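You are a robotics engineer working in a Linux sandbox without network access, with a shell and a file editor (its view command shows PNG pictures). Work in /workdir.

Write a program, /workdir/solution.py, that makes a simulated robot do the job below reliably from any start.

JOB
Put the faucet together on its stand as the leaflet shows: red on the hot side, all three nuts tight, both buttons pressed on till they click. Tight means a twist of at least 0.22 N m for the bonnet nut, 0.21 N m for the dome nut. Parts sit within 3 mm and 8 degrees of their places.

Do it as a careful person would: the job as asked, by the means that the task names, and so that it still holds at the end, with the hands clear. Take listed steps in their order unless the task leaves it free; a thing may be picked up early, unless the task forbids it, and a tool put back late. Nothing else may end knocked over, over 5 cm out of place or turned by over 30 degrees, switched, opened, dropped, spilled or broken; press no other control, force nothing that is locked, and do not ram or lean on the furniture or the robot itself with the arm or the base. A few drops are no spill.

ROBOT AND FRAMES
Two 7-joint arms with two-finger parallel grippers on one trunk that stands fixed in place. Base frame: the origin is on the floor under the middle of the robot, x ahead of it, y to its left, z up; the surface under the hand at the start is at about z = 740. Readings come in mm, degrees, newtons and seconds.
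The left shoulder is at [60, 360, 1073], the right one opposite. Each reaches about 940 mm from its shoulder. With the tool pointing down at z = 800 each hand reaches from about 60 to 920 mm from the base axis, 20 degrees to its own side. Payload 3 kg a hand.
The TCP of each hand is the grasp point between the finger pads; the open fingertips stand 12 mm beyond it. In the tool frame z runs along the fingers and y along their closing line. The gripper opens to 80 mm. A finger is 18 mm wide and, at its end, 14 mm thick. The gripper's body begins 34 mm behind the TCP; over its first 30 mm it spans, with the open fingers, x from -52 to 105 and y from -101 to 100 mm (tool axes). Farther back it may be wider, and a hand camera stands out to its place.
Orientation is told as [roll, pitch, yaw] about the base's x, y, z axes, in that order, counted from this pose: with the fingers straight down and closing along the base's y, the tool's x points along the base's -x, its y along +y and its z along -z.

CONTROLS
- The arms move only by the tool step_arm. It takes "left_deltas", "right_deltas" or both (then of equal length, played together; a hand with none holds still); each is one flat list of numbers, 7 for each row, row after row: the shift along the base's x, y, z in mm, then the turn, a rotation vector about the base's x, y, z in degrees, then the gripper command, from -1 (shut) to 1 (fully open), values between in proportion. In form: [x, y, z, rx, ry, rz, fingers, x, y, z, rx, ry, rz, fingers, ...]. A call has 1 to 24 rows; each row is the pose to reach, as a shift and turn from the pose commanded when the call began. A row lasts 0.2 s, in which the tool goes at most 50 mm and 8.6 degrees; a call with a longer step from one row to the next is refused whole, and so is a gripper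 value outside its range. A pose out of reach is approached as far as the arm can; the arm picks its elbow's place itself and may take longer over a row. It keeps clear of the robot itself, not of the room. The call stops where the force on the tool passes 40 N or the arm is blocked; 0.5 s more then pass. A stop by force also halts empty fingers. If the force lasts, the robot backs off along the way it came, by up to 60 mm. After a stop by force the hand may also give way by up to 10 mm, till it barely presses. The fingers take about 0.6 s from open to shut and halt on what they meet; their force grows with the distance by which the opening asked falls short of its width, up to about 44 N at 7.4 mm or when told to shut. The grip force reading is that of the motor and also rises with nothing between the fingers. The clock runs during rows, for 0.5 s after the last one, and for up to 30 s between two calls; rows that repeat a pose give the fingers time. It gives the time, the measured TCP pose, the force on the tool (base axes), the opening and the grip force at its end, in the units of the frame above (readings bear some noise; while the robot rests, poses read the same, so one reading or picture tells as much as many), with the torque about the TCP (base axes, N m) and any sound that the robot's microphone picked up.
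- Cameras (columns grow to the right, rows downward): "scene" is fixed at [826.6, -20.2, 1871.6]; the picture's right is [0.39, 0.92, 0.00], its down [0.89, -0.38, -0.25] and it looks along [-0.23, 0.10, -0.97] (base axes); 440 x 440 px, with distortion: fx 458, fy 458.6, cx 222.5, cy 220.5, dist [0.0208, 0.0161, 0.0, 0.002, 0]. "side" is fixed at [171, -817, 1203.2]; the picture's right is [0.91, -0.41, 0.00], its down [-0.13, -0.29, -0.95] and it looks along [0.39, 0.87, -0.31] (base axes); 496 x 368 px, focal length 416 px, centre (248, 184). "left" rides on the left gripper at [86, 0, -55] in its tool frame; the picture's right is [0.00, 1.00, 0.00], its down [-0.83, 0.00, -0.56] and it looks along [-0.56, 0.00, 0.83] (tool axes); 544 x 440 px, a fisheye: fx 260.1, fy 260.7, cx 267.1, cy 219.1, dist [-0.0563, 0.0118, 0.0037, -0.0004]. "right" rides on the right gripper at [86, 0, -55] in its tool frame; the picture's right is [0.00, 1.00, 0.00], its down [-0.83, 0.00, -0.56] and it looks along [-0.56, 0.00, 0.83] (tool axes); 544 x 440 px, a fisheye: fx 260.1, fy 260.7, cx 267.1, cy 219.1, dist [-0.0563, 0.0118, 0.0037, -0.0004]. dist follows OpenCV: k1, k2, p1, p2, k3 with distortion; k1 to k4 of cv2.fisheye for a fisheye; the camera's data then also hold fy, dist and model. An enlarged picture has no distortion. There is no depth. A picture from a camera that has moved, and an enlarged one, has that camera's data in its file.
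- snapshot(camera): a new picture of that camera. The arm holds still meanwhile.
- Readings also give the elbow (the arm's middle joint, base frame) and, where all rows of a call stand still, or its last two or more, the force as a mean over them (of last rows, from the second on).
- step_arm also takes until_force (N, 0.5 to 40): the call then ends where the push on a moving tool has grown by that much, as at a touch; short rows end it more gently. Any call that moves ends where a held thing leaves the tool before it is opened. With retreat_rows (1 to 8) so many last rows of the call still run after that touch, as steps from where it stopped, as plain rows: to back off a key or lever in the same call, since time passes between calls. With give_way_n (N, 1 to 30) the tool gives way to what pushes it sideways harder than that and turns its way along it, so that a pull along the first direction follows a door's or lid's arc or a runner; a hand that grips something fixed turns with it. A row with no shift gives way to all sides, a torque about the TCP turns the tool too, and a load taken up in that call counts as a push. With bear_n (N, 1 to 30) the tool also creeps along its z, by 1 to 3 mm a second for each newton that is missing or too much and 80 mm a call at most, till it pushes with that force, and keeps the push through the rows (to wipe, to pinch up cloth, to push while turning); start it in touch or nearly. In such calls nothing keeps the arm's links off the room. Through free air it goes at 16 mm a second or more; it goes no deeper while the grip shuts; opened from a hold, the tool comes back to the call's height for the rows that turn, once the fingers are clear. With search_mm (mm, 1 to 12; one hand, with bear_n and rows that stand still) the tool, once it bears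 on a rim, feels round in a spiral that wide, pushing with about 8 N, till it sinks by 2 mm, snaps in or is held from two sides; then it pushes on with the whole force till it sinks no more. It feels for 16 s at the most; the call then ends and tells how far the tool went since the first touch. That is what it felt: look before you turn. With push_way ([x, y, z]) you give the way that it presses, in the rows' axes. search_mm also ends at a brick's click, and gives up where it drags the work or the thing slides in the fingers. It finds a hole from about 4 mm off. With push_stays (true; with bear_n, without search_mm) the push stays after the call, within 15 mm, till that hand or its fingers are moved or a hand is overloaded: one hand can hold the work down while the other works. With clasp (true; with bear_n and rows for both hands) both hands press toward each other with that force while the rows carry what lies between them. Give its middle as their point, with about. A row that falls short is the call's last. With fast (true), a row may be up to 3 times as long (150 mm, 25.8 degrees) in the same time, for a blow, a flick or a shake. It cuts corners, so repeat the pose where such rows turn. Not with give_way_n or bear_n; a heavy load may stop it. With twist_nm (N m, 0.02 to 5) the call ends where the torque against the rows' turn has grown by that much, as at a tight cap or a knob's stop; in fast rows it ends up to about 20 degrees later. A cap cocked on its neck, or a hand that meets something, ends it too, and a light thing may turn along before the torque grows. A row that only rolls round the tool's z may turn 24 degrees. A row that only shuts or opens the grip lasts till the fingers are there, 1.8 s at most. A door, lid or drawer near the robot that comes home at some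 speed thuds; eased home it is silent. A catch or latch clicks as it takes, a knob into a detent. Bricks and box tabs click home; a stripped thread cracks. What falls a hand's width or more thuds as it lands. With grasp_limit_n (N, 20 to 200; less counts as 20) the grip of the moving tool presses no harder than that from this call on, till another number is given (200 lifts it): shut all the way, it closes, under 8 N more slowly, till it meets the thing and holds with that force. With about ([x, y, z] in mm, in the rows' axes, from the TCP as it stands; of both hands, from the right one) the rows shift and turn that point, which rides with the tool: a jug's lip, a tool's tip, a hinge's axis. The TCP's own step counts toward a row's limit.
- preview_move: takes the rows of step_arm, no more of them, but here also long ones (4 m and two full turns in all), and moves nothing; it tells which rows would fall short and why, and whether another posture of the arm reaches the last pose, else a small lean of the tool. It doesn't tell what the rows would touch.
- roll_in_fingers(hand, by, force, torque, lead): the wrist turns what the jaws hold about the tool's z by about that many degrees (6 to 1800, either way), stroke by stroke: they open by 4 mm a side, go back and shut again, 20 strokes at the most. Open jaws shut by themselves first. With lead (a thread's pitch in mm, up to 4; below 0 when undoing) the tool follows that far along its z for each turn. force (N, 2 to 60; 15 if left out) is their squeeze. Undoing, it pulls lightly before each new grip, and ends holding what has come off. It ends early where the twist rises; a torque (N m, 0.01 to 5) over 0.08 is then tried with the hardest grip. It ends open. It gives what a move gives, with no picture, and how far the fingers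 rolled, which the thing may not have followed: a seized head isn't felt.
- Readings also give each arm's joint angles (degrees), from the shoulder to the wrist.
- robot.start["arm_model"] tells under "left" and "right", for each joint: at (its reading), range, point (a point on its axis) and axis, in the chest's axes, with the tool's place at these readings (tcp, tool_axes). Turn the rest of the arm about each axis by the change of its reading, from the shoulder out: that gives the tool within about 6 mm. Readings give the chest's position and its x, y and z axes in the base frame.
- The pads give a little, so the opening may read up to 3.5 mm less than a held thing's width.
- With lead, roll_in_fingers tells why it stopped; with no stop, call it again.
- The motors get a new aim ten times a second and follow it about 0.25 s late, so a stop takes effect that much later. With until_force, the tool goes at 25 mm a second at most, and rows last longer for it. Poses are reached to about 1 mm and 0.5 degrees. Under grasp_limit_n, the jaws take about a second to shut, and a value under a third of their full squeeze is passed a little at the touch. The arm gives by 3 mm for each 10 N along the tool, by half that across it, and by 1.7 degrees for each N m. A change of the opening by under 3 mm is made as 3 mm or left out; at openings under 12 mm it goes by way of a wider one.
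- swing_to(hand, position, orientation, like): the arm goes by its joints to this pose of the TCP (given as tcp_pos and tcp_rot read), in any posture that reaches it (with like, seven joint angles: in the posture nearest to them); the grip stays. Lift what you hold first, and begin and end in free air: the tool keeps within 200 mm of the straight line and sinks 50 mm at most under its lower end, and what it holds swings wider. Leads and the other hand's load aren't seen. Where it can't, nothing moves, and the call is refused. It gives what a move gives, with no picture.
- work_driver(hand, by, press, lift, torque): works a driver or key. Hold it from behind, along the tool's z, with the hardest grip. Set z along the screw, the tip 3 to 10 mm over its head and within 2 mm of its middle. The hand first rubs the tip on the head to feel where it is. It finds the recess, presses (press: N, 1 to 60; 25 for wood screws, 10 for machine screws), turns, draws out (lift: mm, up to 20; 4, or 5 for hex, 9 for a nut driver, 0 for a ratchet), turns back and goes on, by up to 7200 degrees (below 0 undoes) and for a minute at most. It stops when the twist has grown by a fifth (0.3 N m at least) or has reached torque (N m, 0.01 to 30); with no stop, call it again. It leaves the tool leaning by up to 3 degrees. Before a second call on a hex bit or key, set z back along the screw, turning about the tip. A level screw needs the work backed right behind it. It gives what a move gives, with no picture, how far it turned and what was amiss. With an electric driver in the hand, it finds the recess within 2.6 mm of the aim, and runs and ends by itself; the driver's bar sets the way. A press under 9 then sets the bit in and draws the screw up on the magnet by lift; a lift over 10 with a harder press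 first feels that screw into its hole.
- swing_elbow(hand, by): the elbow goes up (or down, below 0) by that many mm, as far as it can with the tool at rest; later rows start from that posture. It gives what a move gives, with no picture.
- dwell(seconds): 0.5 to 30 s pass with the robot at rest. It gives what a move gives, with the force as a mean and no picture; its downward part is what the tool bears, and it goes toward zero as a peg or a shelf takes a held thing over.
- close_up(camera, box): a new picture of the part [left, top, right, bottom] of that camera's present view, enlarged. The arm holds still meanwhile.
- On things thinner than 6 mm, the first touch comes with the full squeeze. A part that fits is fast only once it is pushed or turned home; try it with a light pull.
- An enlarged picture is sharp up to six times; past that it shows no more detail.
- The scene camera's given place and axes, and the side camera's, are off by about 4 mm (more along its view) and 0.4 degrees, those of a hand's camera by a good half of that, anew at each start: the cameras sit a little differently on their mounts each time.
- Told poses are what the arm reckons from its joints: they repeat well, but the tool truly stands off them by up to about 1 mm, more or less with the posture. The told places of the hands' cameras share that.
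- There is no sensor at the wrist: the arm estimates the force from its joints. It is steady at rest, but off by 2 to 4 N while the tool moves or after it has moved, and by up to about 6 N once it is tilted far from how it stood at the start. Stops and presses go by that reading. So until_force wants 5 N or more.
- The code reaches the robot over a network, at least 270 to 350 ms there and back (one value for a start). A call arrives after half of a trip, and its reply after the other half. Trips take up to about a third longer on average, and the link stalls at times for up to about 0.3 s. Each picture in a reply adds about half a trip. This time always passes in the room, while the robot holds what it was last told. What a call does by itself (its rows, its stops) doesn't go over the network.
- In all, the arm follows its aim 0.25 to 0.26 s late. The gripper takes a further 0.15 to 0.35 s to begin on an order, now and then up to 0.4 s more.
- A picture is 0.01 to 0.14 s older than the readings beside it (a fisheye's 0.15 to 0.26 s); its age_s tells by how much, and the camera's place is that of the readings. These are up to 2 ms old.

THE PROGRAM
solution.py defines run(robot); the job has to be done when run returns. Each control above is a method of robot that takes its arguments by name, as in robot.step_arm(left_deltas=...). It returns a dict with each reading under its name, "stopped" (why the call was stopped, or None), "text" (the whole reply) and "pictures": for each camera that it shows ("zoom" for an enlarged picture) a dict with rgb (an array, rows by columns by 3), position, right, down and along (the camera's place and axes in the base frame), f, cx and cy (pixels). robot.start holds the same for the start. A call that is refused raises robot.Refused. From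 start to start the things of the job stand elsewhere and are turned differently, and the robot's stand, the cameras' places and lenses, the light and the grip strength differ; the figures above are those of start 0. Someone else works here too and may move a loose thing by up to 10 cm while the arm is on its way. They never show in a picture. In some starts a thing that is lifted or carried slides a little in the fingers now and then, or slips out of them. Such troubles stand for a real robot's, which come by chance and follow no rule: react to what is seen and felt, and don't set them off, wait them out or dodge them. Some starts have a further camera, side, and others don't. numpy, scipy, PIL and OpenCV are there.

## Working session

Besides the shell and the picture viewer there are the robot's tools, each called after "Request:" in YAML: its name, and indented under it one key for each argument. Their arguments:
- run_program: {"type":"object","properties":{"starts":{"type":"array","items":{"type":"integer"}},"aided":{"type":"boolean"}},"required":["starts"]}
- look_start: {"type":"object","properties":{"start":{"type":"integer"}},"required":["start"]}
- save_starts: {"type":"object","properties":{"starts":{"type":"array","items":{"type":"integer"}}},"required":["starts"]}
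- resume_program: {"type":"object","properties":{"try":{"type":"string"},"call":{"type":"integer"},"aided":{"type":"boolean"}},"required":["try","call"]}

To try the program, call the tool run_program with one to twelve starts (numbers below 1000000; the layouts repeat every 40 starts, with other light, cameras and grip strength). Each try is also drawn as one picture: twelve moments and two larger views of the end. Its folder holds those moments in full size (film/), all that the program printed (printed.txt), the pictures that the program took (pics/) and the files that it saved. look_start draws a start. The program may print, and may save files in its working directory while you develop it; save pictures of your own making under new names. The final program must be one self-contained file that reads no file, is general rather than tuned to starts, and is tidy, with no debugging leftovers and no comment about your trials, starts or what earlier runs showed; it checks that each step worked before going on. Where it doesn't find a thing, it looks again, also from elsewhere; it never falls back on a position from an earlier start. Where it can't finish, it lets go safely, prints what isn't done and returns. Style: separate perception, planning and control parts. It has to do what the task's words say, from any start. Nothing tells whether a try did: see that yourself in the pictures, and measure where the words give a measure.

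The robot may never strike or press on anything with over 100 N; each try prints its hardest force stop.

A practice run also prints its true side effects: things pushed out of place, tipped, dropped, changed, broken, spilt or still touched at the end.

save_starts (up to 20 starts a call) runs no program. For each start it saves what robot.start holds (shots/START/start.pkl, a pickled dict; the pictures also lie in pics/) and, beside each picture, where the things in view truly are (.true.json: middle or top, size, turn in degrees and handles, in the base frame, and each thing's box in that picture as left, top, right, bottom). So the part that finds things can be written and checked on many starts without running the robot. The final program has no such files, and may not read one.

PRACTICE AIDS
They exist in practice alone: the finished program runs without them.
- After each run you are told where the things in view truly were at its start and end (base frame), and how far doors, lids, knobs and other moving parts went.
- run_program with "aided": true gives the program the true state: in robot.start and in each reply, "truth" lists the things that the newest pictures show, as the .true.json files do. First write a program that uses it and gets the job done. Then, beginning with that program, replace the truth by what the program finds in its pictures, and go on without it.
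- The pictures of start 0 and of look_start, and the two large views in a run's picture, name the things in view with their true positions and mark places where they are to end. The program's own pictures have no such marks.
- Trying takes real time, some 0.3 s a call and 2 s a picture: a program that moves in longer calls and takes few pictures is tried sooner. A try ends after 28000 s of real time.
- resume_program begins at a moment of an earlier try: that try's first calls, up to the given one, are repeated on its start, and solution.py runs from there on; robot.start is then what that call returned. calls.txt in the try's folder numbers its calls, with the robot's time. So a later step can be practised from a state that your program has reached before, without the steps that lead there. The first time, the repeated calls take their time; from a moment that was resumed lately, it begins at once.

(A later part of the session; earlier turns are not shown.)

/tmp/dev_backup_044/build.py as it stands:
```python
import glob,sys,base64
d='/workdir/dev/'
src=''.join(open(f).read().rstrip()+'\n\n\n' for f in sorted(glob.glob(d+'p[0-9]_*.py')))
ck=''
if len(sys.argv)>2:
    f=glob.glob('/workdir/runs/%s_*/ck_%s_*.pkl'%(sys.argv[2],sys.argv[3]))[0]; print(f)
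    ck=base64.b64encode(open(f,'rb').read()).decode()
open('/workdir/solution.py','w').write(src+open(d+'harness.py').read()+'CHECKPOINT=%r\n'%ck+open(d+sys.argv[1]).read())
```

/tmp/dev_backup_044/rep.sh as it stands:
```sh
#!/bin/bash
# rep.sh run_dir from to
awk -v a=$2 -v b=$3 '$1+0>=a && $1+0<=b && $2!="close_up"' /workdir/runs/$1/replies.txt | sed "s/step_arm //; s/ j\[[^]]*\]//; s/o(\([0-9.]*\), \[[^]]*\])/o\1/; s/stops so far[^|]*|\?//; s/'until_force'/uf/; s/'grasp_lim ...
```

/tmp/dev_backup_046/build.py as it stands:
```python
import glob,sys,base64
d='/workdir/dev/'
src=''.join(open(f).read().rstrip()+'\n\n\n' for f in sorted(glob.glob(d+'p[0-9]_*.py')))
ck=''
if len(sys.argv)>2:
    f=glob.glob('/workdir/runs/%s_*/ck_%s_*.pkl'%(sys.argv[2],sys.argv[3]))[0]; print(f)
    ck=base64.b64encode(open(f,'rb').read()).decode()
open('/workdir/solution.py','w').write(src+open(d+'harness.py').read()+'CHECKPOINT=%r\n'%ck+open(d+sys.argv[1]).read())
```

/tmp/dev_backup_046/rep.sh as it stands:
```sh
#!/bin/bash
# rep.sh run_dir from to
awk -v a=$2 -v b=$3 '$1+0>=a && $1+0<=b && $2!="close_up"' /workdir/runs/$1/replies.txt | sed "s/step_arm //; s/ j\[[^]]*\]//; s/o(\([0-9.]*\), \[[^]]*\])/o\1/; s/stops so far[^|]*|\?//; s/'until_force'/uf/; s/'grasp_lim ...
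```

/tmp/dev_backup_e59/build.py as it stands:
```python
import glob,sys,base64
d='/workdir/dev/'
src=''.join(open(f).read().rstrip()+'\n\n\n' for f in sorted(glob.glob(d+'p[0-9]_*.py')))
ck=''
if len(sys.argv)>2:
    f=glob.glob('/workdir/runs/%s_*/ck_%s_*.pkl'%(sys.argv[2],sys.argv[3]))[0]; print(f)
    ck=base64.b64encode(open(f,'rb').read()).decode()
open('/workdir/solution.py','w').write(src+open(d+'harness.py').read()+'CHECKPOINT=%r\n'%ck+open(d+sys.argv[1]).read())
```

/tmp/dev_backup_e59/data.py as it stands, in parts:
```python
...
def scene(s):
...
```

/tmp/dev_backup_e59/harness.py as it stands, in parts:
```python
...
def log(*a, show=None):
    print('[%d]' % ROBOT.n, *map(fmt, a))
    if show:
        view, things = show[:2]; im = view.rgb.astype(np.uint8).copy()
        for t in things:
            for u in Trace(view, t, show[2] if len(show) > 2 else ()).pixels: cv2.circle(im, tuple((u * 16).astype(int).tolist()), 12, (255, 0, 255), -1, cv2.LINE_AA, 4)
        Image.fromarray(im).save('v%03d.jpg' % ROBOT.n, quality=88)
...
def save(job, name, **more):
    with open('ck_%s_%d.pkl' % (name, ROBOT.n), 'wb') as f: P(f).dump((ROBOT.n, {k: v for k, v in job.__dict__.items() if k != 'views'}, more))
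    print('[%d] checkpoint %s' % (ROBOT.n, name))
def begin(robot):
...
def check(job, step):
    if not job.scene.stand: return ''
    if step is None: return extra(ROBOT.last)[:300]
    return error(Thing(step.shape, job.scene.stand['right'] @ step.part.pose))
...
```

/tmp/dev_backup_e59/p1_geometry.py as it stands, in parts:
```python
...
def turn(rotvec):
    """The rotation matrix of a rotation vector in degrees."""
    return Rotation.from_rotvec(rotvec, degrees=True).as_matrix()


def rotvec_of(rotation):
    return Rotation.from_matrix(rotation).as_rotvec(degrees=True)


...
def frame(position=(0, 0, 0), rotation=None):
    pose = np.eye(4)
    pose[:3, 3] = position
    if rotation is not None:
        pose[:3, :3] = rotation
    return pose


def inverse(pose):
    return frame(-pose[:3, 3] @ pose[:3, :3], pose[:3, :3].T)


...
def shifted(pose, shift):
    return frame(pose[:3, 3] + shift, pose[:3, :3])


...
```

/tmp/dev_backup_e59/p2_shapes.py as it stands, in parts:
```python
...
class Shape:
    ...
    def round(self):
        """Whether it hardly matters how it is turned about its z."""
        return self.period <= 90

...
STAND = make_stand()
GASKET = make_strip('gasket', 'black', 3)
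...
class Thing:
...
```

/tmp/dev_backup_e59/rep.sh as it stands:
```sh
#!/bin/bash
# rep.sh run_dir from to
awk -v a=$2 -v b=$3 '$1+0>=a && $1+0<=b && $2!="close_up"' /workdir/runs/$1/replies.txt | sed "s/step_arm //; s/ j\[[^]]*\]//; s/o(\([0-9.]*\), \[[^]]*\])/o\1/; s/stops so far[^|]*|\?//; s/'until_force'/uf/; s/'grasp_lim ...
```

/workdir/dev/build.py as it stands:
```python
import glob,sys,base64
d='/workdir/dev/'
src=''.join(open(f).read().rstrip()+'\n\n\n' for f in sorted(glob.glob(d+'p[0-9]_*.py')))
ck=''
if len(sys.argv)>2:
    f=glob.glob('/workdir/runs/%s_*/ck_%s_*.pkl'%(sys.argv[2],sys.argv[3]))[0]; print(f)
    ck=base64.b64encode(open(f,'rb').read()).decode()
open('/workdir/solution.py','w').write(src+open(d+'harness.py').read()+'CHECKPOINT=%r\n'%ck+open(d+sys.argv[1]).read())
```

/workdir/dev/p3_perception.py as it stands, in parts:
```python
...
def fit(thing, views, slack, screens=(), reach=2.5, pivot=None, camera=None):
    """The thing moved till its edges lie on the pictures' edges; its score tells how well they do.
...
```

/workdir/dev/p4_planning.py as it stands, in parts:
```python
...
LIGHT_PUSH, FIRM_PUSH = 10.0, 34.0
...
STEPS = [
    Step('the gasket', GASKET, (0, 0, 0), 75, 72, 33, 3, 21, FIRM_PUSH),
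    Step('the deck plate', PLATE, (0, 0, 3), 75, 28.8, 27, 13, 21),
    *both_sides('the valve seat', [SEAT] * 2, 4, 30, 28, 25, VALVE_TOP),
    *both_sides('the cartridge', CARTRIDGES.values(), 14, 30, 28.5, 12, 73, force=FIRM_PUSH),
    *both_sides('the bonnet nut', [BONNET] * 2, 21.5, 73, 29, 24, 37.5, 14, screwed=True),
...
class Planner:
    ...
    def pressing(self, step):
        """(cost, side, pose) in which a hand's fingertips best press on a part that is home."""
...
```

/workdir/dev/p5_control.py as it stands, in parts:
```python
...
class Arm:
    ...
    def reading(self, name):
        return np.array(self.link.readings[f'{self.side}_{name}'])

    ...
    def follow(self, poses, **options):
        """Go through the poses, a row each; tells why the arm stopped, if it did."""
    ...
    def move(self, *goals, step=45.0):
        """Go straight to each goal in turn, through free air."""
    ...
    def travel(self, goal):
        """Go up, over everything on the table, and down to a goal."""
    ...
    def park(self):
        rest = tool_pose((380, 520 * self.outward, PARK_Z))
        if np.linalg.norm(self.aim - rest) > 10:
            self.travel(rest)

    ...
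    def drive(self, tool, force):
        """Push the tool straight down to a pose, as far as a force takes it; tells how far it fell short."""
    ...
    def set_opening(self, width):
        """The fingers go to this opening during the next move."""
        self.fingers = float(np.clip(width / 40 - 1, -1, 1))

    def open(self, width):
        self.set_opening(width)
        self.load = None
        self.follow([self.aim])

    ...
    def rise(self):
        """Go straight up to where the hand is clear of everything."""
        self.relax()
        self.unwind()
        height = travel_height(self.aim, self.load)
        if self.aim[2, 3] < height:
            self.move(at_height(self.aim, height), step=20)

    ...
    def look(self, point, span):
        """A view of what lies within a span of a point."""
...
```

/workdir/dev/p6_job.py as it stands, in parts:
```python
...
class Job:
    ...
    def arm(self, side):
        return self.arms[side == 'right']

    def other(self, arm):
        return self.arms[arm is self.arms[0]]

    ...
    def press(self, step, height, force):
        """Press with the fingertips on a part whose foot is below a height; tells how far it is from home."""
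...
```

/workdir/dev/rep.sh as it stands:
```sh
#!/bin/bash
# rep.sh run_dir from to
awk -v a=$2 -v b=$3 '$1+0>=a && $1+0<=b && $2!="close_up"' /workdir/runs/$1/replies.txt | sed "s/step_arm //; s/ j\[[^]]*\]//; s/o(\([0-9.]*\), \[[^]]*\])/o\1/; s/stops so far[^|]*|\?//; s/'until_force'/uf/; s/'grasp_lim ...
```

View /workdir/runs/047_start15/film.png

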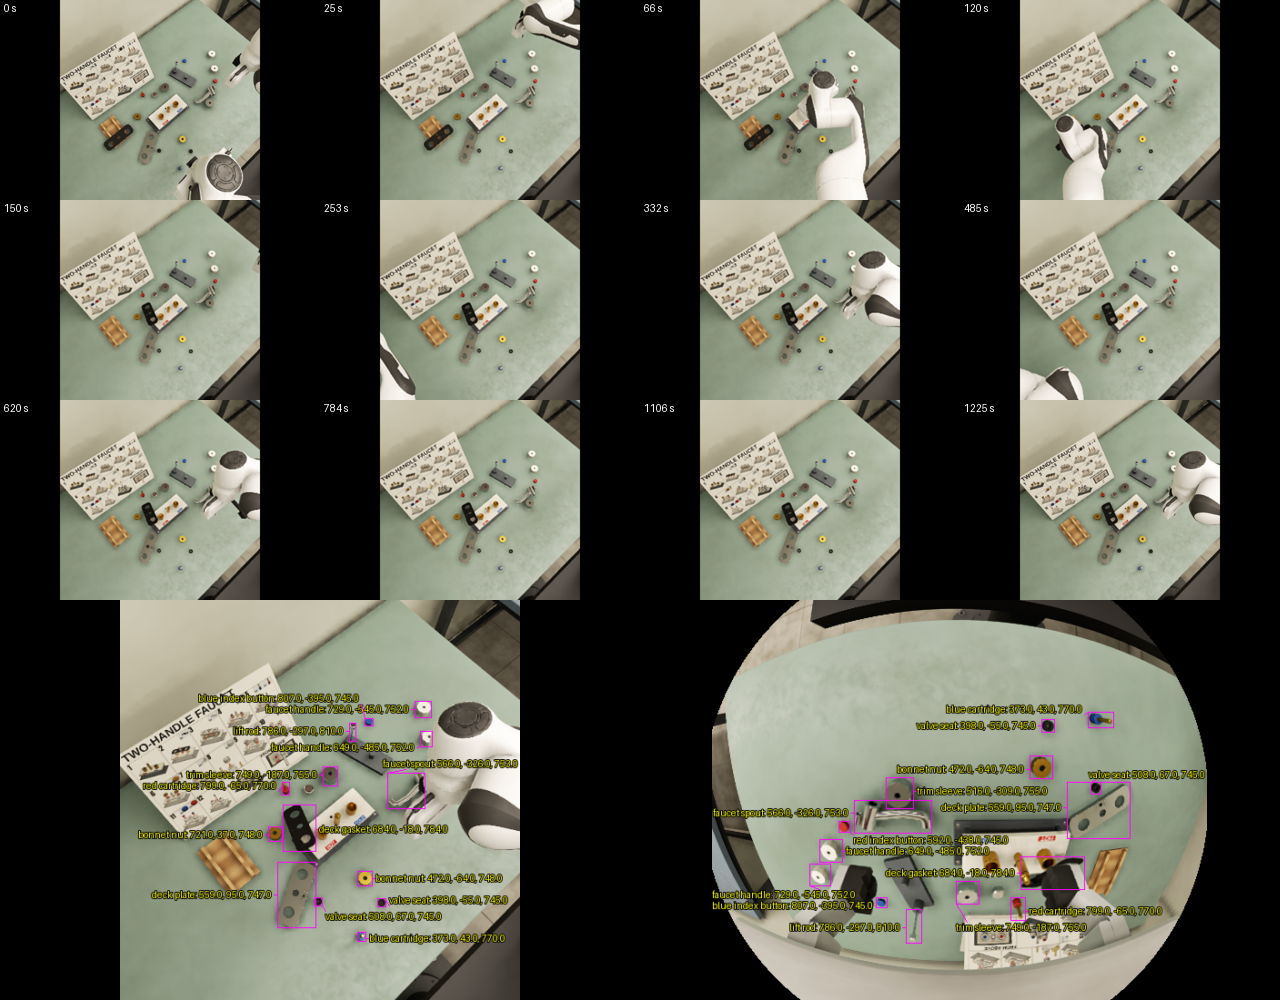

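```bash
cd /workdir/dev; ./rep.sh 047_start15 52 57 260; ./rep.sh 047_start16 72 110 130 40; grep -a "left the tool\|slipped out" /workdir/runs/04[1-6]_*/printed.txt | grep -a Trouble: | cut -c14-120 | head -30
```

```text
52 l rows1 [0,0,0,0,0,0,-1] {G} -> [695.6,180.7,769.3] [0.9,-0.1,-90.4] F[-1.7,0.8,0.1] o54.4 
54 l rows2 [0,0,30,0,0,0,-1] {} -> [695.4,181,799.5] [0.8,-0.1,-90.4] F[-1.6,1.2,-1.1] o54.4 
55 l rows10 [-67.4,-280.8,110.8,0.1,0.2,0.7,-1] {} -> [652.1,0.3,909.9] [0.6,-0.2,-89.8] F[0.9,-1.2,0.3] o0 stopped in row 8 (left hand): the held thing left the tool; the commanded pose is now the measured one
56 l rows1 [0,0,0,0,0,0,-0.9] {} -> [652,0.5,910.1] [0.7,-0.2,-89.8] F[0.6,-0.9,0.2] o4 
57 l rows1 [0,0,0.5,0,0,0,-0.9] {} -> [652,0.5,910.1] [0.7,-0.2,-89.8] F[0.6,-1,0.3] o4 
72 l rows1 [0.8,-1,8,0,0,0,-1] {} -> [679.6,50.4,834.5] [0.1,-0.7,-89.6] F[2.7,-0.8,0.6] o54.4 
73 l rows1 [0,0,0,0,0,0,0.6] {} -> [679.6,50.4,834.5] [0,-0.2,-89.6] F[-0.3,0.2,0.5] o63.4 
74 l rows4 [0,0,75.6,0,0,0,0.6] {} -> [679.3,50.1,911.3] [-0.3,-0.4,-89.6] F[0.4,-1.4,0.5] o63.4 
75 l rows20 [-0.2,2.5,2.1,-13.5,41.5,137,0.6] {} -> [679.2,52.9,912.5] [-21.7,25.7,47.5] F[-2.3,-1.8,-1] o63.4 
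76 l rows5 [-0.1,0.6,0,-8.3,22.9,29.7,0.6] {} -> [678.8,53.1,912.5] [0.2,42,90.4] F[-0.2,-1.3,-1.8] o63.4 
77 l rows1 [0.2,0.1,-6.7,0,-0.1,-0.1,0.6] {} -> [678.7,53.6,906.1] [0,42,90] F[-0.5,-0.4,-1.8] o63.4 
78 l rows6 [0.3,-0.2,-71,0,-0,0,0.6] {} -> [679.5,53.3,835.1] [0,42,90] F[-1.3,-0.5,-0.8] o63.4 
79 l rows2 [-0.2,0,-5,0,-0,0,0.6] {} -> [679.1,53.2,830.5] [0,42,90] F[-0.6,-0.2,-0.4] o63.4 
80 l rows1 [0,0.1,-0.3,0,-0,0,-1] {G} -> [679.1,53.3,829.4] [0,42,90] F[-1.5,-0.9,0.1] o54.8 
81 l rows1 [0,0,0,0,-0,0,-1] {} -> [679.1,53.3,829.4] [0,42,90] F[-1.6,-0.8,-0.1] o54.8 
82 l rows6 [0,0,-8.4,0,0,0,-1] {uf: 34} -> [679.7,53.3,828.9] [-0.2,42.2,89.8] F[-7.1,0.1,15.1] o54.8 
83 l rows6 [-0.4,0,-7.9,0,0,0,-1] {uf: 18.8} -> [679.6,53.1,825.8] [-0.3,41.8,89.8] F[-7.6,0.1,24.4] o54.8 
84 l rows4 [-0.3,0.2,-4.8,0,0,0,-1] {uf: 9.5} -> [679.6,53.2,825.8] [0.1,42,90.1] F[-3.5,0.8,2.7] o54.8 UF4
85 l rows1 [-0.5,0.4,0,-0,-0,0.8,-1] {} -> [679.6,53.2,825.8] [0.1,41.9,90.3] F[-3.4,1,2.6] o54.8 
86 l rows4 [-0.4,0.1,-4.8,0,0,0,-1] {uf: 34} -> [679.6,53.2,825.8] [0,42,90.4] F[-1.6,-0.6,9.7] o54.8 
87 l rows4 [-0.4,0.1,-4.8,0,0,0,-1] {uf: 26.9} -> [679.6,53.2,825.6] [-0.2,42.3,90.3] F[-6.1,0.2,19.8] o54.8 
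88 l rows4 [-0.4,0.1,-4.6,0,0,0,-1] {uf: 16.8} -> [679.5,53.4,824.9] [0,42.7,90.4] F[-8.7,1.3,27.6] o54.8 
89 l rows3 [-0.3,-0,-3.9,0,0,0,-1] {uf: 9} -> [679.6,53.3,822.9] [-0.1,42.8,90.4] F[-7.5,1.2,31.3] o54.8 
90 l rows2 [-0.4,0.1,-1.9,0,0,0,-1] {uf: 5.3} -> [679.6,53.6,821.1] [-0.1,42.8,90.4] F[-8.2,1.2,32.1] o54.8 
91 l rows1 [2.2,-0.2,15.4,0,0,0,-1] {} -> [679.6,53.6,820.6] [0.3,42.6,90.7] F[-2.9,0.2,0.8] o54.8 
92 l rows1 [0,0,0,0,0,0,0.6] {} -> [679.9,52.5,820.7] [-0.2,42,90.4] F[-1,-1.5,-1.1] o64.6 
93 l rows1 [0.3,-1.1,-0.4,0,0,0,0.6] {} -> [679.9,51.5,819.8] [-0.2,42,90.4] F[-1.3,-1.8,-0.9] o64.6 
94 l rows5 [0,0,92.2,0,0,0,0.6] {} -> [680,52.2,912.4] [-0.2,42,90.4] F[-1.2,-1.5,-2.8] o64.6 
95 l rows13 [-300,467.7,147.4,33.1,-32.6,-86.2,0.6] {} -> [379.8,519.6,1059.1] [-0.3,-0.3,-0.3] F[0,-2.1,-0.3] o64.6 
96 r rows20 [267.9,518.9,-134.3,-54.8,0.1,141.6,-0.5] {} -> [648.3,-0.4,925.8] [-12.2,39.3,145.7] F[-2.5,2,1.7] o21.4 
97 r rows2 [26.8,51.8,-13.4,-10.9,-1.3,11,-0.5] {} -> [674.8,50,912.8] [0.6,44.9,165.3] F[-2.1,0.7,1.1] o21.4 
98 r rows1 [-0.3,0.1,-30,0.2,-0.1,-0,-0.5] {} -> [674.6,51,883.2] [-0.1,45.3,164.9] F[-1.9,2.3,1.1] o21.4 
99 r rows3 [-0.2,-0.5,-45.1,0,0.2,-0.1,-0.5] {} -> [674.1,50.3,838.1] [-0.1,45.3,164.9] F[-1.2,2.2,1.5] o21.4 
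100 r rows7 [0.3,-0.2,-10.1,0,0.2,-0.1,-0.5] {uf: 34} -> [674.5,50.6,834.5] [0.1,44.9,164.9] F[-4.8,-0.9,14] o21.9 
101 r rows7 [-0.1,-0.3,-10,0,0,0,-0.5] {uf: 21.5} -> [677.1,50.3,827.2] [-0.5,45.2,164.6] F[1.7,0.7,16] o21.4 
102 r rows7 [-0.8,-0.1,-10,0,0,0,-0.5] {uf: 19.5} -> [679,50.6,825.6] [-0.8,46.1,164.2] F[4.5,-0.6,31.4] o21.4 
103 r rows2 [-0.8,-0.3,-1.6,0,0,0,-0.5] {uf: 5} -> [679.1,50.1,825.3] [-0.8,46.2,164.2] F[4.8,-0.5,33.8] o21.4 
104 r rows1 [-0.3,0.1,-0.7,0,0,0,-0.5] {uf: 5} -> [673.4,50.4,812.7] [-0.3,45.3,164.7] F[-1,1.3,13.3] o21.4 
105 r rows6 [0.7,-0.2,-8.9,0,0,0,-0.5] {uf: 22.2} -> [673.5,51.1,807.5] [-0.4,45.3,164.7] F[-4.1,2,21.4] o21.4 
106 r rows3 [0.6,-0.6,-3.7,0,0,0,-0.5] {uf: 14.1} -> [673.5,51.1,807.4] [-0.3,45.4,164.8] F[-8.8,-2.4,29.7] o21.4 
107 r rows3 [0.6,-0.3,-3.6,0,0,0,-0.5] {uf: 5.8} -> [672.7,51.5,807.9] [-0.1,45.1,164.9] F[-1.6,2.3,3.8] o21.4 UF3
108 r rows1 [1.3,1.7,0.1,0,0,0,-0.5] {} -> [672.8,51.5,807.9] [-0.1,45.1,164.9] F[-2.5,0.6,4.1] o21.4 
109 r rows6 [0,0,104.9,0,0,0,-0.5] {} -> [672.7,50.9,911.5] [-0.1,45,164.9] F[-1.7,2,1] o21.4 
/041_start5/printed.txt:Trouble: the left arm was stopped: stopped in row 1 (left hand): the held thing lef
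/041_start5/printed.txt:Trouble: the right arm was stopped: stopped in row 5 (right hand): the held thing l
/041_start8/printed.txt:Trouble: the left arm was stopped: stopped in row 2 (left hand): the held thing lef
/044_start5/printed.txt:Trouble: the left arm was stopped: stopped in row 2 (left hand): the held thing lef
/044_start8/printed.txt:Trouble: the left arm was stopped: stopped in row 2 (left hand): the held thing lef
/044_start8/printed.txt:Trouble: the right arm was stopped: stopped in row 2 (right hand): the held thing l
/044_start8/printed.txt:Trouble: the left arm was stopped: stopped in row 2 (left hand): the held thing lef
/045_start10/printed.txt:Trouble: the left arm was stopped: stopped in row 7 (left hand): the held thing le
/045_start12/printed.txt:Trouble: the left arm was stopped: stopped in row 14 (left hand): the held thing l
/045_start16/printed.txt:Trouble: the right arm was stopped: stopped in row 5 (right hand): the held thing 
/046_start14/printed.txt:Trouble: the left arm was stopped: stopped in row 7 (left hand): the held thing le
/046_start14/printed.txt:Trouble: the left arm was stopped: stopped in row 5 (left hand): the held thing le
/046_start15/printed.txt:Trouble: the left arm was stopped: stopped in row 3 (left hand): the held thing le
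/046_start16/printed.txt:Trouble: the left arm was stopped: stopped in row 4 (left hand): the held thing le
/046_start16/printed.txt:Trouble: the right arm was stopped: stopped in row 2 (right hand): the held thing 
/046_start17/printed.txt:Trouble: the left arm was stopped: stopped in row 6 (left hand): the held thing le
/046_start19/printed.txt:Trouble: the right arm was stopped: stopped in row 2 (right hand): the held thing 
```

```bash
cd /workdir/dev; cat > t39.py <<'EOF'
import glob,re,numpy as np
for d in sorted(glob.glob('/workdir/runs/04[1-7]_start*')):
    L=open(d+'/printed.txt',errors='ignore').read().split('\n'); stand=None
    try: R={int(l.split()[0]):l for l in open(d+'/replies.txt',errors='ignore') if l[0].isdigit()}
    except: continue
    for i,l in enumerate(L):
        if 'calibrated' in l: stand=np.array(l.split('@[')[1].split(']')[0].split(),float)
        if '] pick ' in l: pk=l
        if 'TROUBLE' in l and ('left the tool' in L[i-1] or 'slipped' in L[i-1]):
            n=int(l[1:l.index(']')]); m=[R[k] for k in range(n,n-3,-1) if '->' in R.get(k,'')][0]; p=np.array(eval(m.split('-> ')[1].split(']')[0]+']'))
            name=pk.split('pick ')[1].split('@')[0]; nxt=[x for x in L[i:] if '] pick '+name.split('/')[0] in x][:1]
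            print(d[14:],name,'from',pk.split('@[')[1].split(']')[0],'at',p.round(),'rel',(p-stand)[:2].round(),'next',nxt[0].split('pick ')[1][:52] if nxt else None)
EOF
python t39.py
```

```text
041_start5 red cartridge from 910.  284.6 740.  at [906. 286. 824.] rel [281. 286.] next red cartridge@[909.8 284.  740. ] y-0.0 t0.0 s0.75 l
041_start5 spout from  653.7 -320.4  754.4 at [ 574. -218.  915.] rel [ -51. -218.] next spout@[ 592.9 -307.7  755.5] y-53.5 t90.7 s0.59 righ
041_start8 red cartridge from 674.  342.6 740.  at [674. 342. 818.] rel [ 48. 343.] next red cartridge@[674.1 343.3 740. ] y0.0 t0.0 s0.79 le
044_start5 spout from  442.5 -206.5  754.9 at [ 358. -161.  786.] rel [-268. -161.] next spout@[ 436.3 -202.1  756.6] y-65.0 t91.3 s0.64 left
044_start8 deck plate from 568.5 313.5 741.  at [565. 313. 785.] rel [-60. 313.] next deck plate@[567.3 313.3 740.2] y-172.0 t1.0 s0.73 le
044_start8 blue cartridge from 735.9 -36.9 740.  at [736. -37. 818.] rel [111. -37.] next blue cartridge@[736.6 -36.8 740. ] y-0.0 t0.0 s0.62 
044_start8 bonnet nut from 439.4 397.2 740.  at [438. 396. 787.] rel [-187.  396.] next bonnet nut@[441.4 398.5 740. ] y0.9 t0.0 s0.79 left 
045_start10 red cartridge from 530. -40. 740. at [643.  71. 947.] rel [-32.  20.] next red cartridge@[563.   46.2 740. ] y0.0 t0.0 s0.31 le
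045_start12 trim sleeve from 810.8  49.8 740.  at [ 448. -102.  877.] rel [-228. -151.] next None
045_start16 bonnet nut from 588.4 196.6 740.  at [605. 158. 917.] rel [-70. 107.] next bonnet nut@[590.5 195.2 740. ] y-3.5 t0.0 s0.68 righ
046_start14 blue cartridge from 604.6 478.3 740.  at [612. 313. 947.] rel [-13. 214.] next blue cartridge/side@[606.2 388.8 749.9] y-29.2 t90.0
046_start14 spout from  460.  -193.5  756.3 at [417. -67. 992.] rel [-208. -166.] next spout@[362.2 -64.  770.3] y158.5 t89.8 s0.46 right y
046_start15 gasket from 625.5 -99.4 806.9 at [624. -51. 880.] rel [-0. 49.] next None
046_start16 deck plate from 913.4 370.2 741.6 at [888. 287. 912.] rel [213. 236.] next deck plate@[907.8 327.  738.1] y5.5 t1.3 s0.67 left 
046_start16 bonnet nut from 451.3 236.1 740.  at [452. 236. 788.] rel [-223.  184.] next bonnet nut@[452.1 235.9 740. ] y16.5 t0.0 s0.77 righ
046_start17 spout from  366.6 -113.   755.2 at [430. -31. 960.] rel [-194. -132.] next spout@[ 385.8 -127.2  753.9] y-142.9 t94.5 s0.53 rig
046_start19 gasket from 625.2 100.6 805.2 at [624.  39. 853.] rel [ -1. -61.] next None
047_start15 gasket from 692.6 180.4 758.1 at [652.   0. 910.] rel [ 28. 100.] next None
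```

```bash
cd /workdir/dev; cat > x42.py <<'EOF'
def run(robot):
    job, m = begin(robot)
    try:
        for a in job.arms: a.aim = a.commanded = a.pose; a.set_opening(a.opening); a.load = None
        step = replace(STEPS[0], straddle=40)
        cost, side, tool = job.planner.pressing(step); arm = job.arm(side); job.other(arm).park()
        arm.set_opening(40); arm.travel(shifted(tool, Z * 75)); arm.move(shifted(tool, Z * 40), step=15)
        v = arm.look(job.scene.stand[side][:3, 3] + Z * 30, 95)
        g = fit(Thing(GASKET, job.scene.stand[side] @ frame(Z * 30)), [v], [2, 2, 2, 3, 3, 3], [Thing(STAND, job.scene.stand[side])]); r = inverse(job.scene.stand[side]) @ g.pose
        log('gasket', r[:3, 3], rotvec_of(r[:3, :3]), g.score, show=(v, [g]))
        def st(t): log(t, 'tool', (arm.pose - tool)[:3, 3], 'aim', (arm.aim - tool)[:3, 3], 'F', arm.reading('force'), 'T', arm.reading('wrist_torque'), check(job, step))
        st('start')
        for k in range(12):
            s = arm.follow([shifted(arm.aim, -Z * d) for d in (1, 2, 3)]); st('down %s' % s)
            if arm.reading('force')[2] > 29 or (arm.pose - tool)[2, 3] < 24: break
        base = arm.aim
        for rad, ang in ((2, 1), (4, 2), (6, 3)):
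            for a in range(0, 360, 90):
                if (arm.pose - tool)[2, 3] < 26: break
                arm.follow([frame(base[:3, 3] + turn(Z * b) @ X * rad, turn(Z * ang * np.sin(np.radians(2 * b))) @ base[:3, :3]) for b in (a + 22.5, a + 45, a + 67.5, a + 90)]); st('wiggle %d %d' % (rad, a + 90))
        arm.rise(); job.press(STEPS[0], 26, FIRM_PUSH)
    except Exception as e:
        import traceback; print(traceback.format_exc())
    print(' ' * 4000); print('end')
EOF
python build.py x42.py 047 step1 ; ls ../runs/047_*/ck*; sed -i "s#'/workdir/runs/%s_\*/ck_%s_\*.pkl'#'/workdir/runs/%s*/ck_%s_*.pkl'#" build.py; python build.py x42.py 047_start19 step1
```

```text
/workdir/runs/047_start16/ck_step1_109.pkl
../runs/047_start16/ck_step1_109.pkl
../runs/047_start19/ck_step1_103.pkl
/workdir/runs/047_start19/ck_step1_103.pkl
```

Request:
resume_program:
  try: "046_start19"
  call: 78
  aided: true

```text
start 19: the program ran to its end; ended at 200 s after 24 calls; force stops 1, the hardest at 40 N; side effects: none; picture: runs/048_start19/film.png
truly, at the start (base frame, mm): deck gasket middle [646.0, 374.0, 759.0], turned -86.0 degrees; deck plate middle [541.0, 406.0, 747.0], turned 84.0 degrees; valve seat middle [454.0, 243.0, 745.0], turned -3.0 degrees; red cartridge middle [758.0, 207.0, 770.0], turned 135.0 degrees; trim sleeve middle [885.0, -205.0, 755.0], turned -82.0 degrees; faucet handle middle [569.0, -252.0, 752.0], turned -111.0 degrees; valve seat middle [408.0, 67.0, 745.0], turned 54.0 degrees; blue cartridge middle [769.0, 153.0, 770.0], turned 40.0 degrees; trim sleeve middle [466.0, -102.0, 755.0], turned -128.0 degrees; faucet handle middle [587.0, -327.0, 752.0], turned 98.0 degrees; faucet spout middle [776.0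, 43.0, 753.0], turned -178.0 degrees; lift rod middle [741.0, -117.0, 810.0], turned -90.0 degrees; bonnet nut middle [832.0, 192.0, 748.0], turned -32.0 degrees; red index button middle [701.0, -300.0, 745.0], turned 114.0 degrees; bonnet nut middle [603.0, 501.0, 748.0], turned 27.0 degrees; blue index button middle [828.0, -172.0, 745.0], turned 67.0 degrees
truly, at the end (base frame, mm): deck gasket middle [628.0, 100.0, 811.0], turned -90.0 degrees; deck plate middle [541.0, 406.0, 747.0], turned 84.0 degrees; valve seat middle [454.0, 243.0, 745.0], turned -3.0 degrees; red cartridge middle [758.0, 207.0, 770.0], turned 135.0 degrees; trim sleeve middle [885.0, -205.0, 755.0], turned -82.0 degrees; faucet handle middle [569.0, -252.0, 752.0], turned -111.0 degrees; valve seat middle [408.0, 67.0, 745.0], turned 54.0 degrees; blue cartridge middle [769.0, 153.0, 770.0], turned 40.0 degrees; trim sleeve middle [466.0, -102.0, 755.0], turned -128.0 degrees; faucet handle middle [587.0, -327.0, 752.0], turned 98.0 degrees; faucet spout middle [776.0, 43.0, 753.0], turned -178.0 degrees; lift rod middle [741.0, -117.0, 810.0], turned -90.0 degrees; bonnet nut middle [832.0, 192.0, 748.0], turned -32.0 degrees; red index button middle [701.0, -300.0, 745.0], turned 114.0 degrees; bonnet nut middle [603.0, 501.0, 748.0], turned 27.0 degrees; blue index button middle [828.0, -172.0, 745.0], turned 67.0 degrees
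                                                                                                                                                                                                                                                                                                                                                                                                                                                                                                                                                                                                                                                                                                                                                                                                                                                                                                                                                                                                                                                                                                                                                                                                                                                                                                                                                                                                                                                                                                                                                                                                                                                                                                                                                                                                                                                                                                                                                                                                                                                                                                                                                                                                                                                                                                                                                                                                                                                                                                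                                                                                               
end
```

```bash
cd /workdir/runs; d=$(ls -d 0*/ | tail -1); echo $d; grep -av "^ *$" $d/printed.txt | cut -c1-190 | head -40
```

```text
048_start19/
[109] gasket [ 0.01  0.26 29.44] [ 0.06 -0.36  0.26] 0.68
[109] start tool [-0.1   0.31 39.45] aim [ 0.  0. 40.] F [ 1.   0.4 -0.3] T [-0.08  0.09  0.13] ERR [ -1.9  -0.2 -29.5] tilt 0
[110] down None tool [ 0.    0.31 37.45] aim [ 0.  0. 37.] F [ 1.2  0.1 -0.3] T [-0.08  0.06  0.18] ERR [ -1.9  -0.2 -29.5] tilt 0
[111] down None tool [-0.1   0.41 34.45] aim [ 0.  0. 34.] F [ 1.2  0.3 -0.2] T [-0.15  0.01  0.21] ERR [ -1.9  -0.2 -29.5] tilt 0
[112] down None tool [ 0.1   0.21 31.25] aim [ 0.  0. 31.] F [2.  0.7 0.4] T [-0.18  0.13  0.18] ERR [ -1.9  -0.2 -29.5] tilt 0
[113] down None tool [ 0.3   0.21 28.85] aim [ 0.  0. 28.] F [ 1.2  0.1 -0.1] T [-0.14  0.09  0.28] ERR [ -1.9  -0.2 -29.5] tilt 0
[114] down None tool [ 0.4   0.11 28.45] aim [ 0.  0. 25.] F [ 0.2 -1.6  5.9] T [-0.13  0.08  0.27] ERR [ -1.9  -0.2 -29.5] tilt 0
[115] down None tool [ 0.3   0.41 28.25] aim [ 0.  0. 22.] F [-0.6 -3.1 11.3] T [-0.21  0.09  0.24] ERR [ -1.9  -0.2 -29.5] tilt 2
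[116] down None tool [ 0.    0.81 26.15] aim [ 0.  0. 19.] F [-0.9 -4.3 14.8] T [-0.19  0.1   0.34] ERR [ -1.9  -0.2 -27.5] tilt 9
[117] down None tool [-0.2   1.21 24.75] aim [ 0.  0. 16.] F [-1.5 -3.4 16.3] T [-0.12  0.05  0.36] ERR [ -1.9  -1.2 -26.5] tilt 11
[118] down None tool [-0.1   1.21 23.55] aim [ 0.  0. 13.] F [-2.7 -4.  19.5] T [-0.38  0.05  0.37] ERR [ -0.9  -1.2 -25.5] tilt 13
[126]     drive [-1.    0.91 21.25] [-0.1  0.9  2. ]
[127]   pressed the gasket right 17.25 clicks 0 ERR [ -0.9  -0.2 -19.5] tilt 14
end
```

```bash
cd /workdir/runs; ls 048_start19 048_start19/film | head -40; grep -a "in hand gasket\|pick gasket\|located gasket" 046_start19/printed.txt 046_start15/printed.txt | cut -c1-150 | head -8; ls 046_start19/v1[3-9]*.jpg 046_start15/v1[2-4]*.jpg | head
```

```text
048_start19:
calls.txt
film
film.png
pics
printed.txt
replies.txt
solution.py
v109.jpg

048_start19/film:
00_0s.png
01_10s.png
02_23s.png
03_41s.png
04_55s.png
05_67s.png
06_108s.png
07_123s.png
08_139s.png
09_165s.png
10_185s.png
11_200s.png
046_start19/printed.txt:[44] pick gasket@[642.6 373.5 758. ] y4.5 t0.1 s0.80 left yaw -86 lean 0 cost 4.01
046_start19/printed.txt:[53]   in hand gasket@[642.1 372.9 758.3] y4.3 t0.3 s0.72 shift [-0.55  0.2   0.1 ] turn 0.17 err [-0.4 -0.8 -0.2] tilt 0
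046_start19/printed.txt:[56]   in hand gasket@[625.  101.5 875.9] y-0.3 t0.1 s0.73 shift [ 0.33 -0.09  0.23] turn 0.08 err [-0.5 -0.5  0.4] tilt 0
046_start19/printed.txt:[114] pick gasket@[623.5  99.7 804.4] y-0.1 t0.0 s0.00 left yaw -90 lean 12 cost 5.97
046_start19/printed.txt:[122] pick gasket@[625.2 100.6 805.2] y0.9 t13.7 s0.00 right yaw 93 lean 15 cost 6.34
046_start19/printed.txt:[132]   in hand gasket@[624.1 100.1 805. ] y1.0 t14.0 s0.69 shift [-0.78  0.5   0.4 ] turn 0.25 err [-0.9  0.3  0.2] tilt 14
046_start15/printed.txt:[45] pick gasket@[692.5 180.4 758.4] y-0.7 t1.4 s0.64 left yaw -91 lean 1 cost 4.15
046_start15/printed.txt:[54]   in hand gasket@[692.8 181.3 758.1] y-0.6 t0.1 s0.80 shift [ 0.53 -0.22 -0.1 ] turn 0.22 err [-0.7  0.3 -0.4] tilt 0
046_start15/v131.jpg
046_start19/v132.jpg
```

```bash
cd /workdir/runs; python -c "
from PIL import Image
a=Image.open('046_start19/v132.jpg').resize((440,440)); b=Image.open('048_start19/v109.jpg').resize((440,440)); c=Image.open('048_start19/film.png').crop((640,600,1280,1000)).resize((704,440))
im=Image.new('RGB',(1584,440)); im.paste(a,(0,0)); im.paste(b,(440,0)); im.paste(c,(880,0)); im.save('/tmp/a.jpg')"; cd ../dev; ./rep.sh 046_start19 128 131 140; grep -a "^11[2-8] " ../runs/048_start19/replies.txt | cut -c1-170
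```

```text
129 r rows1 [0.4,0.8,0.5,-0.6,0.8,0,0.7] {} -> [624.2,39.9,853.5] [-13.3,-6.7,92.6] F[0.4,-0.1,-0.5] o67 
130 r rows8 [0.2,-0.3,-30.9,-0,-0,0,0.7] {uf: 12} -> [625,39.5,822.9] [-13.3,-6.8,92.6] F[0.8,0.8,-0.2] o67 
131 r rows1 [0,0,0,0,0,0,-1] {G} -> [625.2,39.4,822.6] [-13.4,-6.8,92.6] F[3.4,2.7,-0.5] o54.2 
112 step_arm r rows3 [0.0, 0.0, -3.0, 0.0, 0.0, 0.0, 0.0] {} -> [621.7, 100.6, 839.1] [0.2, 45.0, 164.9] F[2.0, 0.7, 0.4] o40.0 j[10, 55, 45, 94, -99, 64, -62] 
113 step_arm r rows3 [0.0, 0.0, -3.0, 0.0, 0.0, 0.0, 0.0] {} -> [621.9, 100.6, 836.7] [0.2, 45.0, 164.9] F[1.2, 0.1, -0.1] o40.0 j[10, 55, 45, 94, -99, 64, -62] 
114 step_arm r rows3 [0.0, 0.0, -3.0, 0.0, 0.0, 0.0, 0.0] {} -> [622.0, 100.5, 836.3] [0.1, 45.2, 164.7] F[0.2, -1.6, 5.9] o39.7 j[11, 55, 45, 94, -100, 64, -61] 
115 step_arm r rows3 [0.0, 0.0, -3.0, 0.0, 0.0, 0.0, 0.0] {} -> [621.9, 100.8, 836.1] [0.1, 45.3, 164.7] F[-0.6, -3.1, 11.3] o39.7 j[11, 55, 45, 94, -100, 64, -61] 
116 step_arm r rows3 [0.0, 0.0, -3.0, 0.0, 0.0, 0.0, 0.0] {} -> [621.6, 101.2, 834.0] [0.1, 45.4, 164.7] F[-0.9, -4.3, 14.8] o40.0 j[11, 55, 44, 93, -100, 64, -61] 
117 step_arm r rows3 [0.0, 0.0, -3.0, 0.0, 0.0, 0.0, 0.0] {} -> [621.4, 101.6, 832.6] [0.0, 45.4, 164.7] F[-1.5, -3.4, 16.3] o40.0 j[11, 56, 44, 93, -100, 64, -61] 
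118 step_arm r rows3 [0.0, 0.0, -3.0, 0.0, 0.0, 0.0, 0.0] {} -> [621.5, 101.6, 831.4] [0.0, 45.5, 164.9] F[-2.7, -4.0, 19.5] o40.0 j[11, 56, 44, 93, -100, 64, -61] 
```

View /tmp/a.jpg

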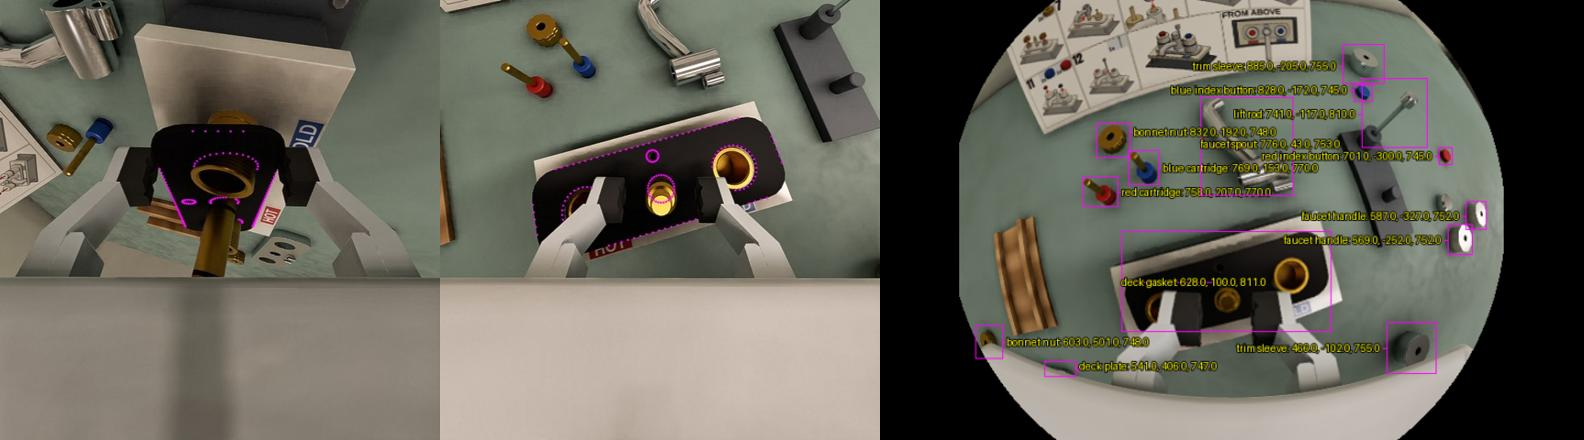

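```bash
cd /workdir/dev; cat > x42.py <<'EOF'
def run(robot):
    job, m = begin(robot)
    try:
        for a in job.arms: a.aim = a.commanded = a.pose; a.set_opening(a.opening); a.load = None
        step = STEPS[0]
        cost, side, tool = job.planner.pressing(step); arm = job.arm(side); job.other(arm).park(); stand = job.scene.stand[side]
        arm.set_opening(21); arm.travel(shifted(tool, Z * 75)); h = 29.5; g = Thing(GASKET, stand @ frame(Z * 29.5))
        for x in (3.5, 5.5, 1.5, 3.5, 4.5, 2.5):
            t = shifted(tool, X * x); arm.move(shifted(t, Z * (h + 6)), step=15)
            h = max(h - 5, 0); left = arm.drive(shifted(t, Z * (h - 1)), 30); h += left
            log('x', x, 'h', h, 'tool', (arm.pose - tool)[:3, 3], check(job, step))
            arm.move(shifted(t, Z * (h + 8)), step=15)
            v = arm.look(stand[:3, 3] + Z * h, 95)
            g = max((fit(Thing(GASKET, stand @ frame(Z * h, turn(Y * r))), [v], [1, 1, 2, 4, 4, 1], [Thing(STAND, stand)]) for r in (-12, -6, 0, 6, 12)), key=lambda t: t.score); r = inverse(stand) @ g.pose
            log('   gasket', r[:3, 3], rotvec_of(r[:3, :3]), g.score, check(job, step))
        arm.rise()
    except Exception as e:
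        import traceback; print(traceback.format_exc())
    print(' ' * 4000); print('end')
EOF
python build.py x42.py 047_start19 step1
```

```text
/workdir/runs/047_start19/ck_step1_103.pkl
```

Request:
resume_program:
  try: "046_start19"
  call: 78
  aided: true

```text
start 19: the program ran to its end; ended at 243 s after 60 calls; force stops 0; side effects: none; picture: runs/049_start19/film.png
truly, at the start (base frame, mm): deck gasket middle [646.0, 374.0, 759.0], turned -86.0 degrees; deck plate middle [541.0, 406.0, 747.0], turned 84.0 degrees; valve seat middle [454.0, 243.0, 745.0], turned -3.0 degrees; red cartridge middle [758.0, 207.0, 770.0], turned 135.0 degrees; trim sleeve middle [885.0, -205.0, 755.0], turned -82.0 degrees; faucet handle middle [569.0, -252.0, 752.0], turned -111.0 degrees; valve seat middle [408.0, 67.0, 745.0], turned 54.0 degrees; blue cartridge middle [769.0, 153.0, 770.0], turned 40.0 degrees; trim sleeve middle [466.0, -102.0, 755.0], turned -128.0 degrees; faucet handle middle [587.0, -327.0, 752.0], turned 98.0 degrees; faucet spout middle [776.0, 43.0, 753.0], turned -178.0 degrees; lift rod middle [741.0, -117.0, 810.0], turned -90.0 degrees; bonnet nut middle [832.0, 192.0, 748.0], turned -32.0 degrees; red index button middle [701.0, -300.0, 745.0], turned 114.0 degrees; bonnet nut middle [603.0, 501.0, 748.0], turned 27.0 degrees; blue index button middle [828.0, -172.0, 745.0], turned 67.0 degrees
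truly, at the end (base frame, mm): deck gasket middle [628.0, 100.0, 810.0], turned -90.0 degrees; deck plate middle [541.0, 406.0, 747.0], turned 84.0 degrees; valve seat middle [454.0, 243.0, 745.0], turned -3.0 degrees; red cartridge middle [758.0, 207.0, 770.0], turned 135.0 degrees; trim sleeve middle [885.0, -205.0, 755.0], turned -82.0 degrees; faucet handle middle [569.0, -252.0, 752.0], turned -111.0 degrees; valve seat middle [408.0, 67.0, 745.0], turned 54.0 degrees; blue cartridge middle [769.0, 153.0, 770.0], turned 40.0 degrees; trim sleeve middle [466.0, -102.0, 755.0], turned -128.0 degrees; faucet handle middle [587.0, -327.0, 752.0], turned 98.0 degrees; faucet spout middle [776.0, 43.0, 753.0], turned -178.0 degrees; lift rod middle [741.0, -117.0, 810.0], turned -90.0 degrees; bonnet nut middle [832.0, 192.0, 748.0], turned -32.0 degrees; red index button middle [701.0, -300.0, 745.0], turned 114.0 degrees; bonnet nut middle [603.0, 501.0, 748.0], turned 27.0 degrees; blue index button middle [828.0, -172.0, 745.0], turned 67.0 degrees
                                                                                                                                                                                                                                                                                                                                                                                                                                                                                                                                                                                                                                                                                                                                                                                                                                                                                                                                                                                                                                                                                                                                                                                                                                                                                                                                                                               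                                                                                                                                                                                                                                                                                                                                                                                                                                                                                                                                                                                                                                                                                                                                                                                                                                                                                                                                                                                                                                                                                                                                                                                                                
end
```

```bash
cd /workdir/runs; d=$(ls -d 0*/ | tail -1); echo $d; grep -av "^ *$" $d/printed.txt | cut -c1-190 | head -40
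```

```text
049_start19/
[115]     drive [1.7  0.41 0.15] [ 7.2 -0.4 20.7]
[116] x 3.50 h 24.85 tool [ 5.6  -0.09 23.85] ERR [ -0.9  -0.2 -25.5] tilt 13
[118]    gasket [-0.98 -0.98 25.88] [2.96 1.78 0.08] 0.61 ERR [ -0.9  -0.2 -25.5] tilt 13
[123]     drive [ 1.3   0.31 -0.6 ] [ 5.4  0.1 18.7]
[124] x 5.50 h 19.65 tool [ 6.4   0.01 18.65] ERR [ -0.9  -0.2 -20.5] tilt 13
[126]    gasket [-0.3   0.81 20.77] [ 2.95 11.97  0.41] 0.65 ERR [ -0.9  -0.2 -20.5] tilt 13
[131]     drive [3.1  0.41 4.  ] [1.6 0.3 1.6]
[132] x 1.50 h 17.75 tool [ 8.3   0.41 16.75] ERR [ -0.9  -0.2 -18.5] tilt 13
[133]   off [ 2.8   0.81 -1.2 ] [ 0.18 -1.19 -0.05]
[135]    gasket [-0.95 -1.07 23.78] [ 4.06 -9.67 -0.25] 0.57 ERR [ -0.9  -0.2 -18.5] tilt 13
[141]     drive [3.8  0.11 4.4 ] [ 8.7 -1.  28.6]
[142] x 3.50 h 17.75 tool [ 7.3   0.51 16.75] ERR [ -0.9  -0.2 -18.5] tilt 13
[144]    gasket [-0.43  0.75 19.09] [ 4.18 11.53  0.49] 0.66 ERR [ -0.9  -0.2 -18.5] tilt 13
[149]     drive [2.9  0.11 4.5 ] [1.7 1.3 0.7]
[150] x 4.50 h 16.45 tool [11.3  -0.19 15.45] ERR [ -0.9  -0.2 -18.5] tilt 13
[151]   off [ 5.    0.01 -1.2 ] [ 0.11 -1.17  0.18]
[153]    gasket [-0.26  0.71 18.99] [ 4.16 10.94  0.45] 0.66 ERR [ -0.9  -0.2 -18.5] tilt 13
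[157]     drive [4.6  0.51 5.8 ] [2.1 1.1 1.8]
[158] x 2.50 h 16.45 tool [11.1  -0.39 15.45] ERR [ -0.9  -0.2 -18.5] tilt 13
[159]   off [ 3.4   1.01 -1.6 ] [ 0.15 -1.29 -0.35]
[161]    gasket [-0.47  0.68 18.69] [ 4.18 11.34  0.41] 0.70 ERR [ -0.9  -0.2 -18.5] tilt 13
end
```

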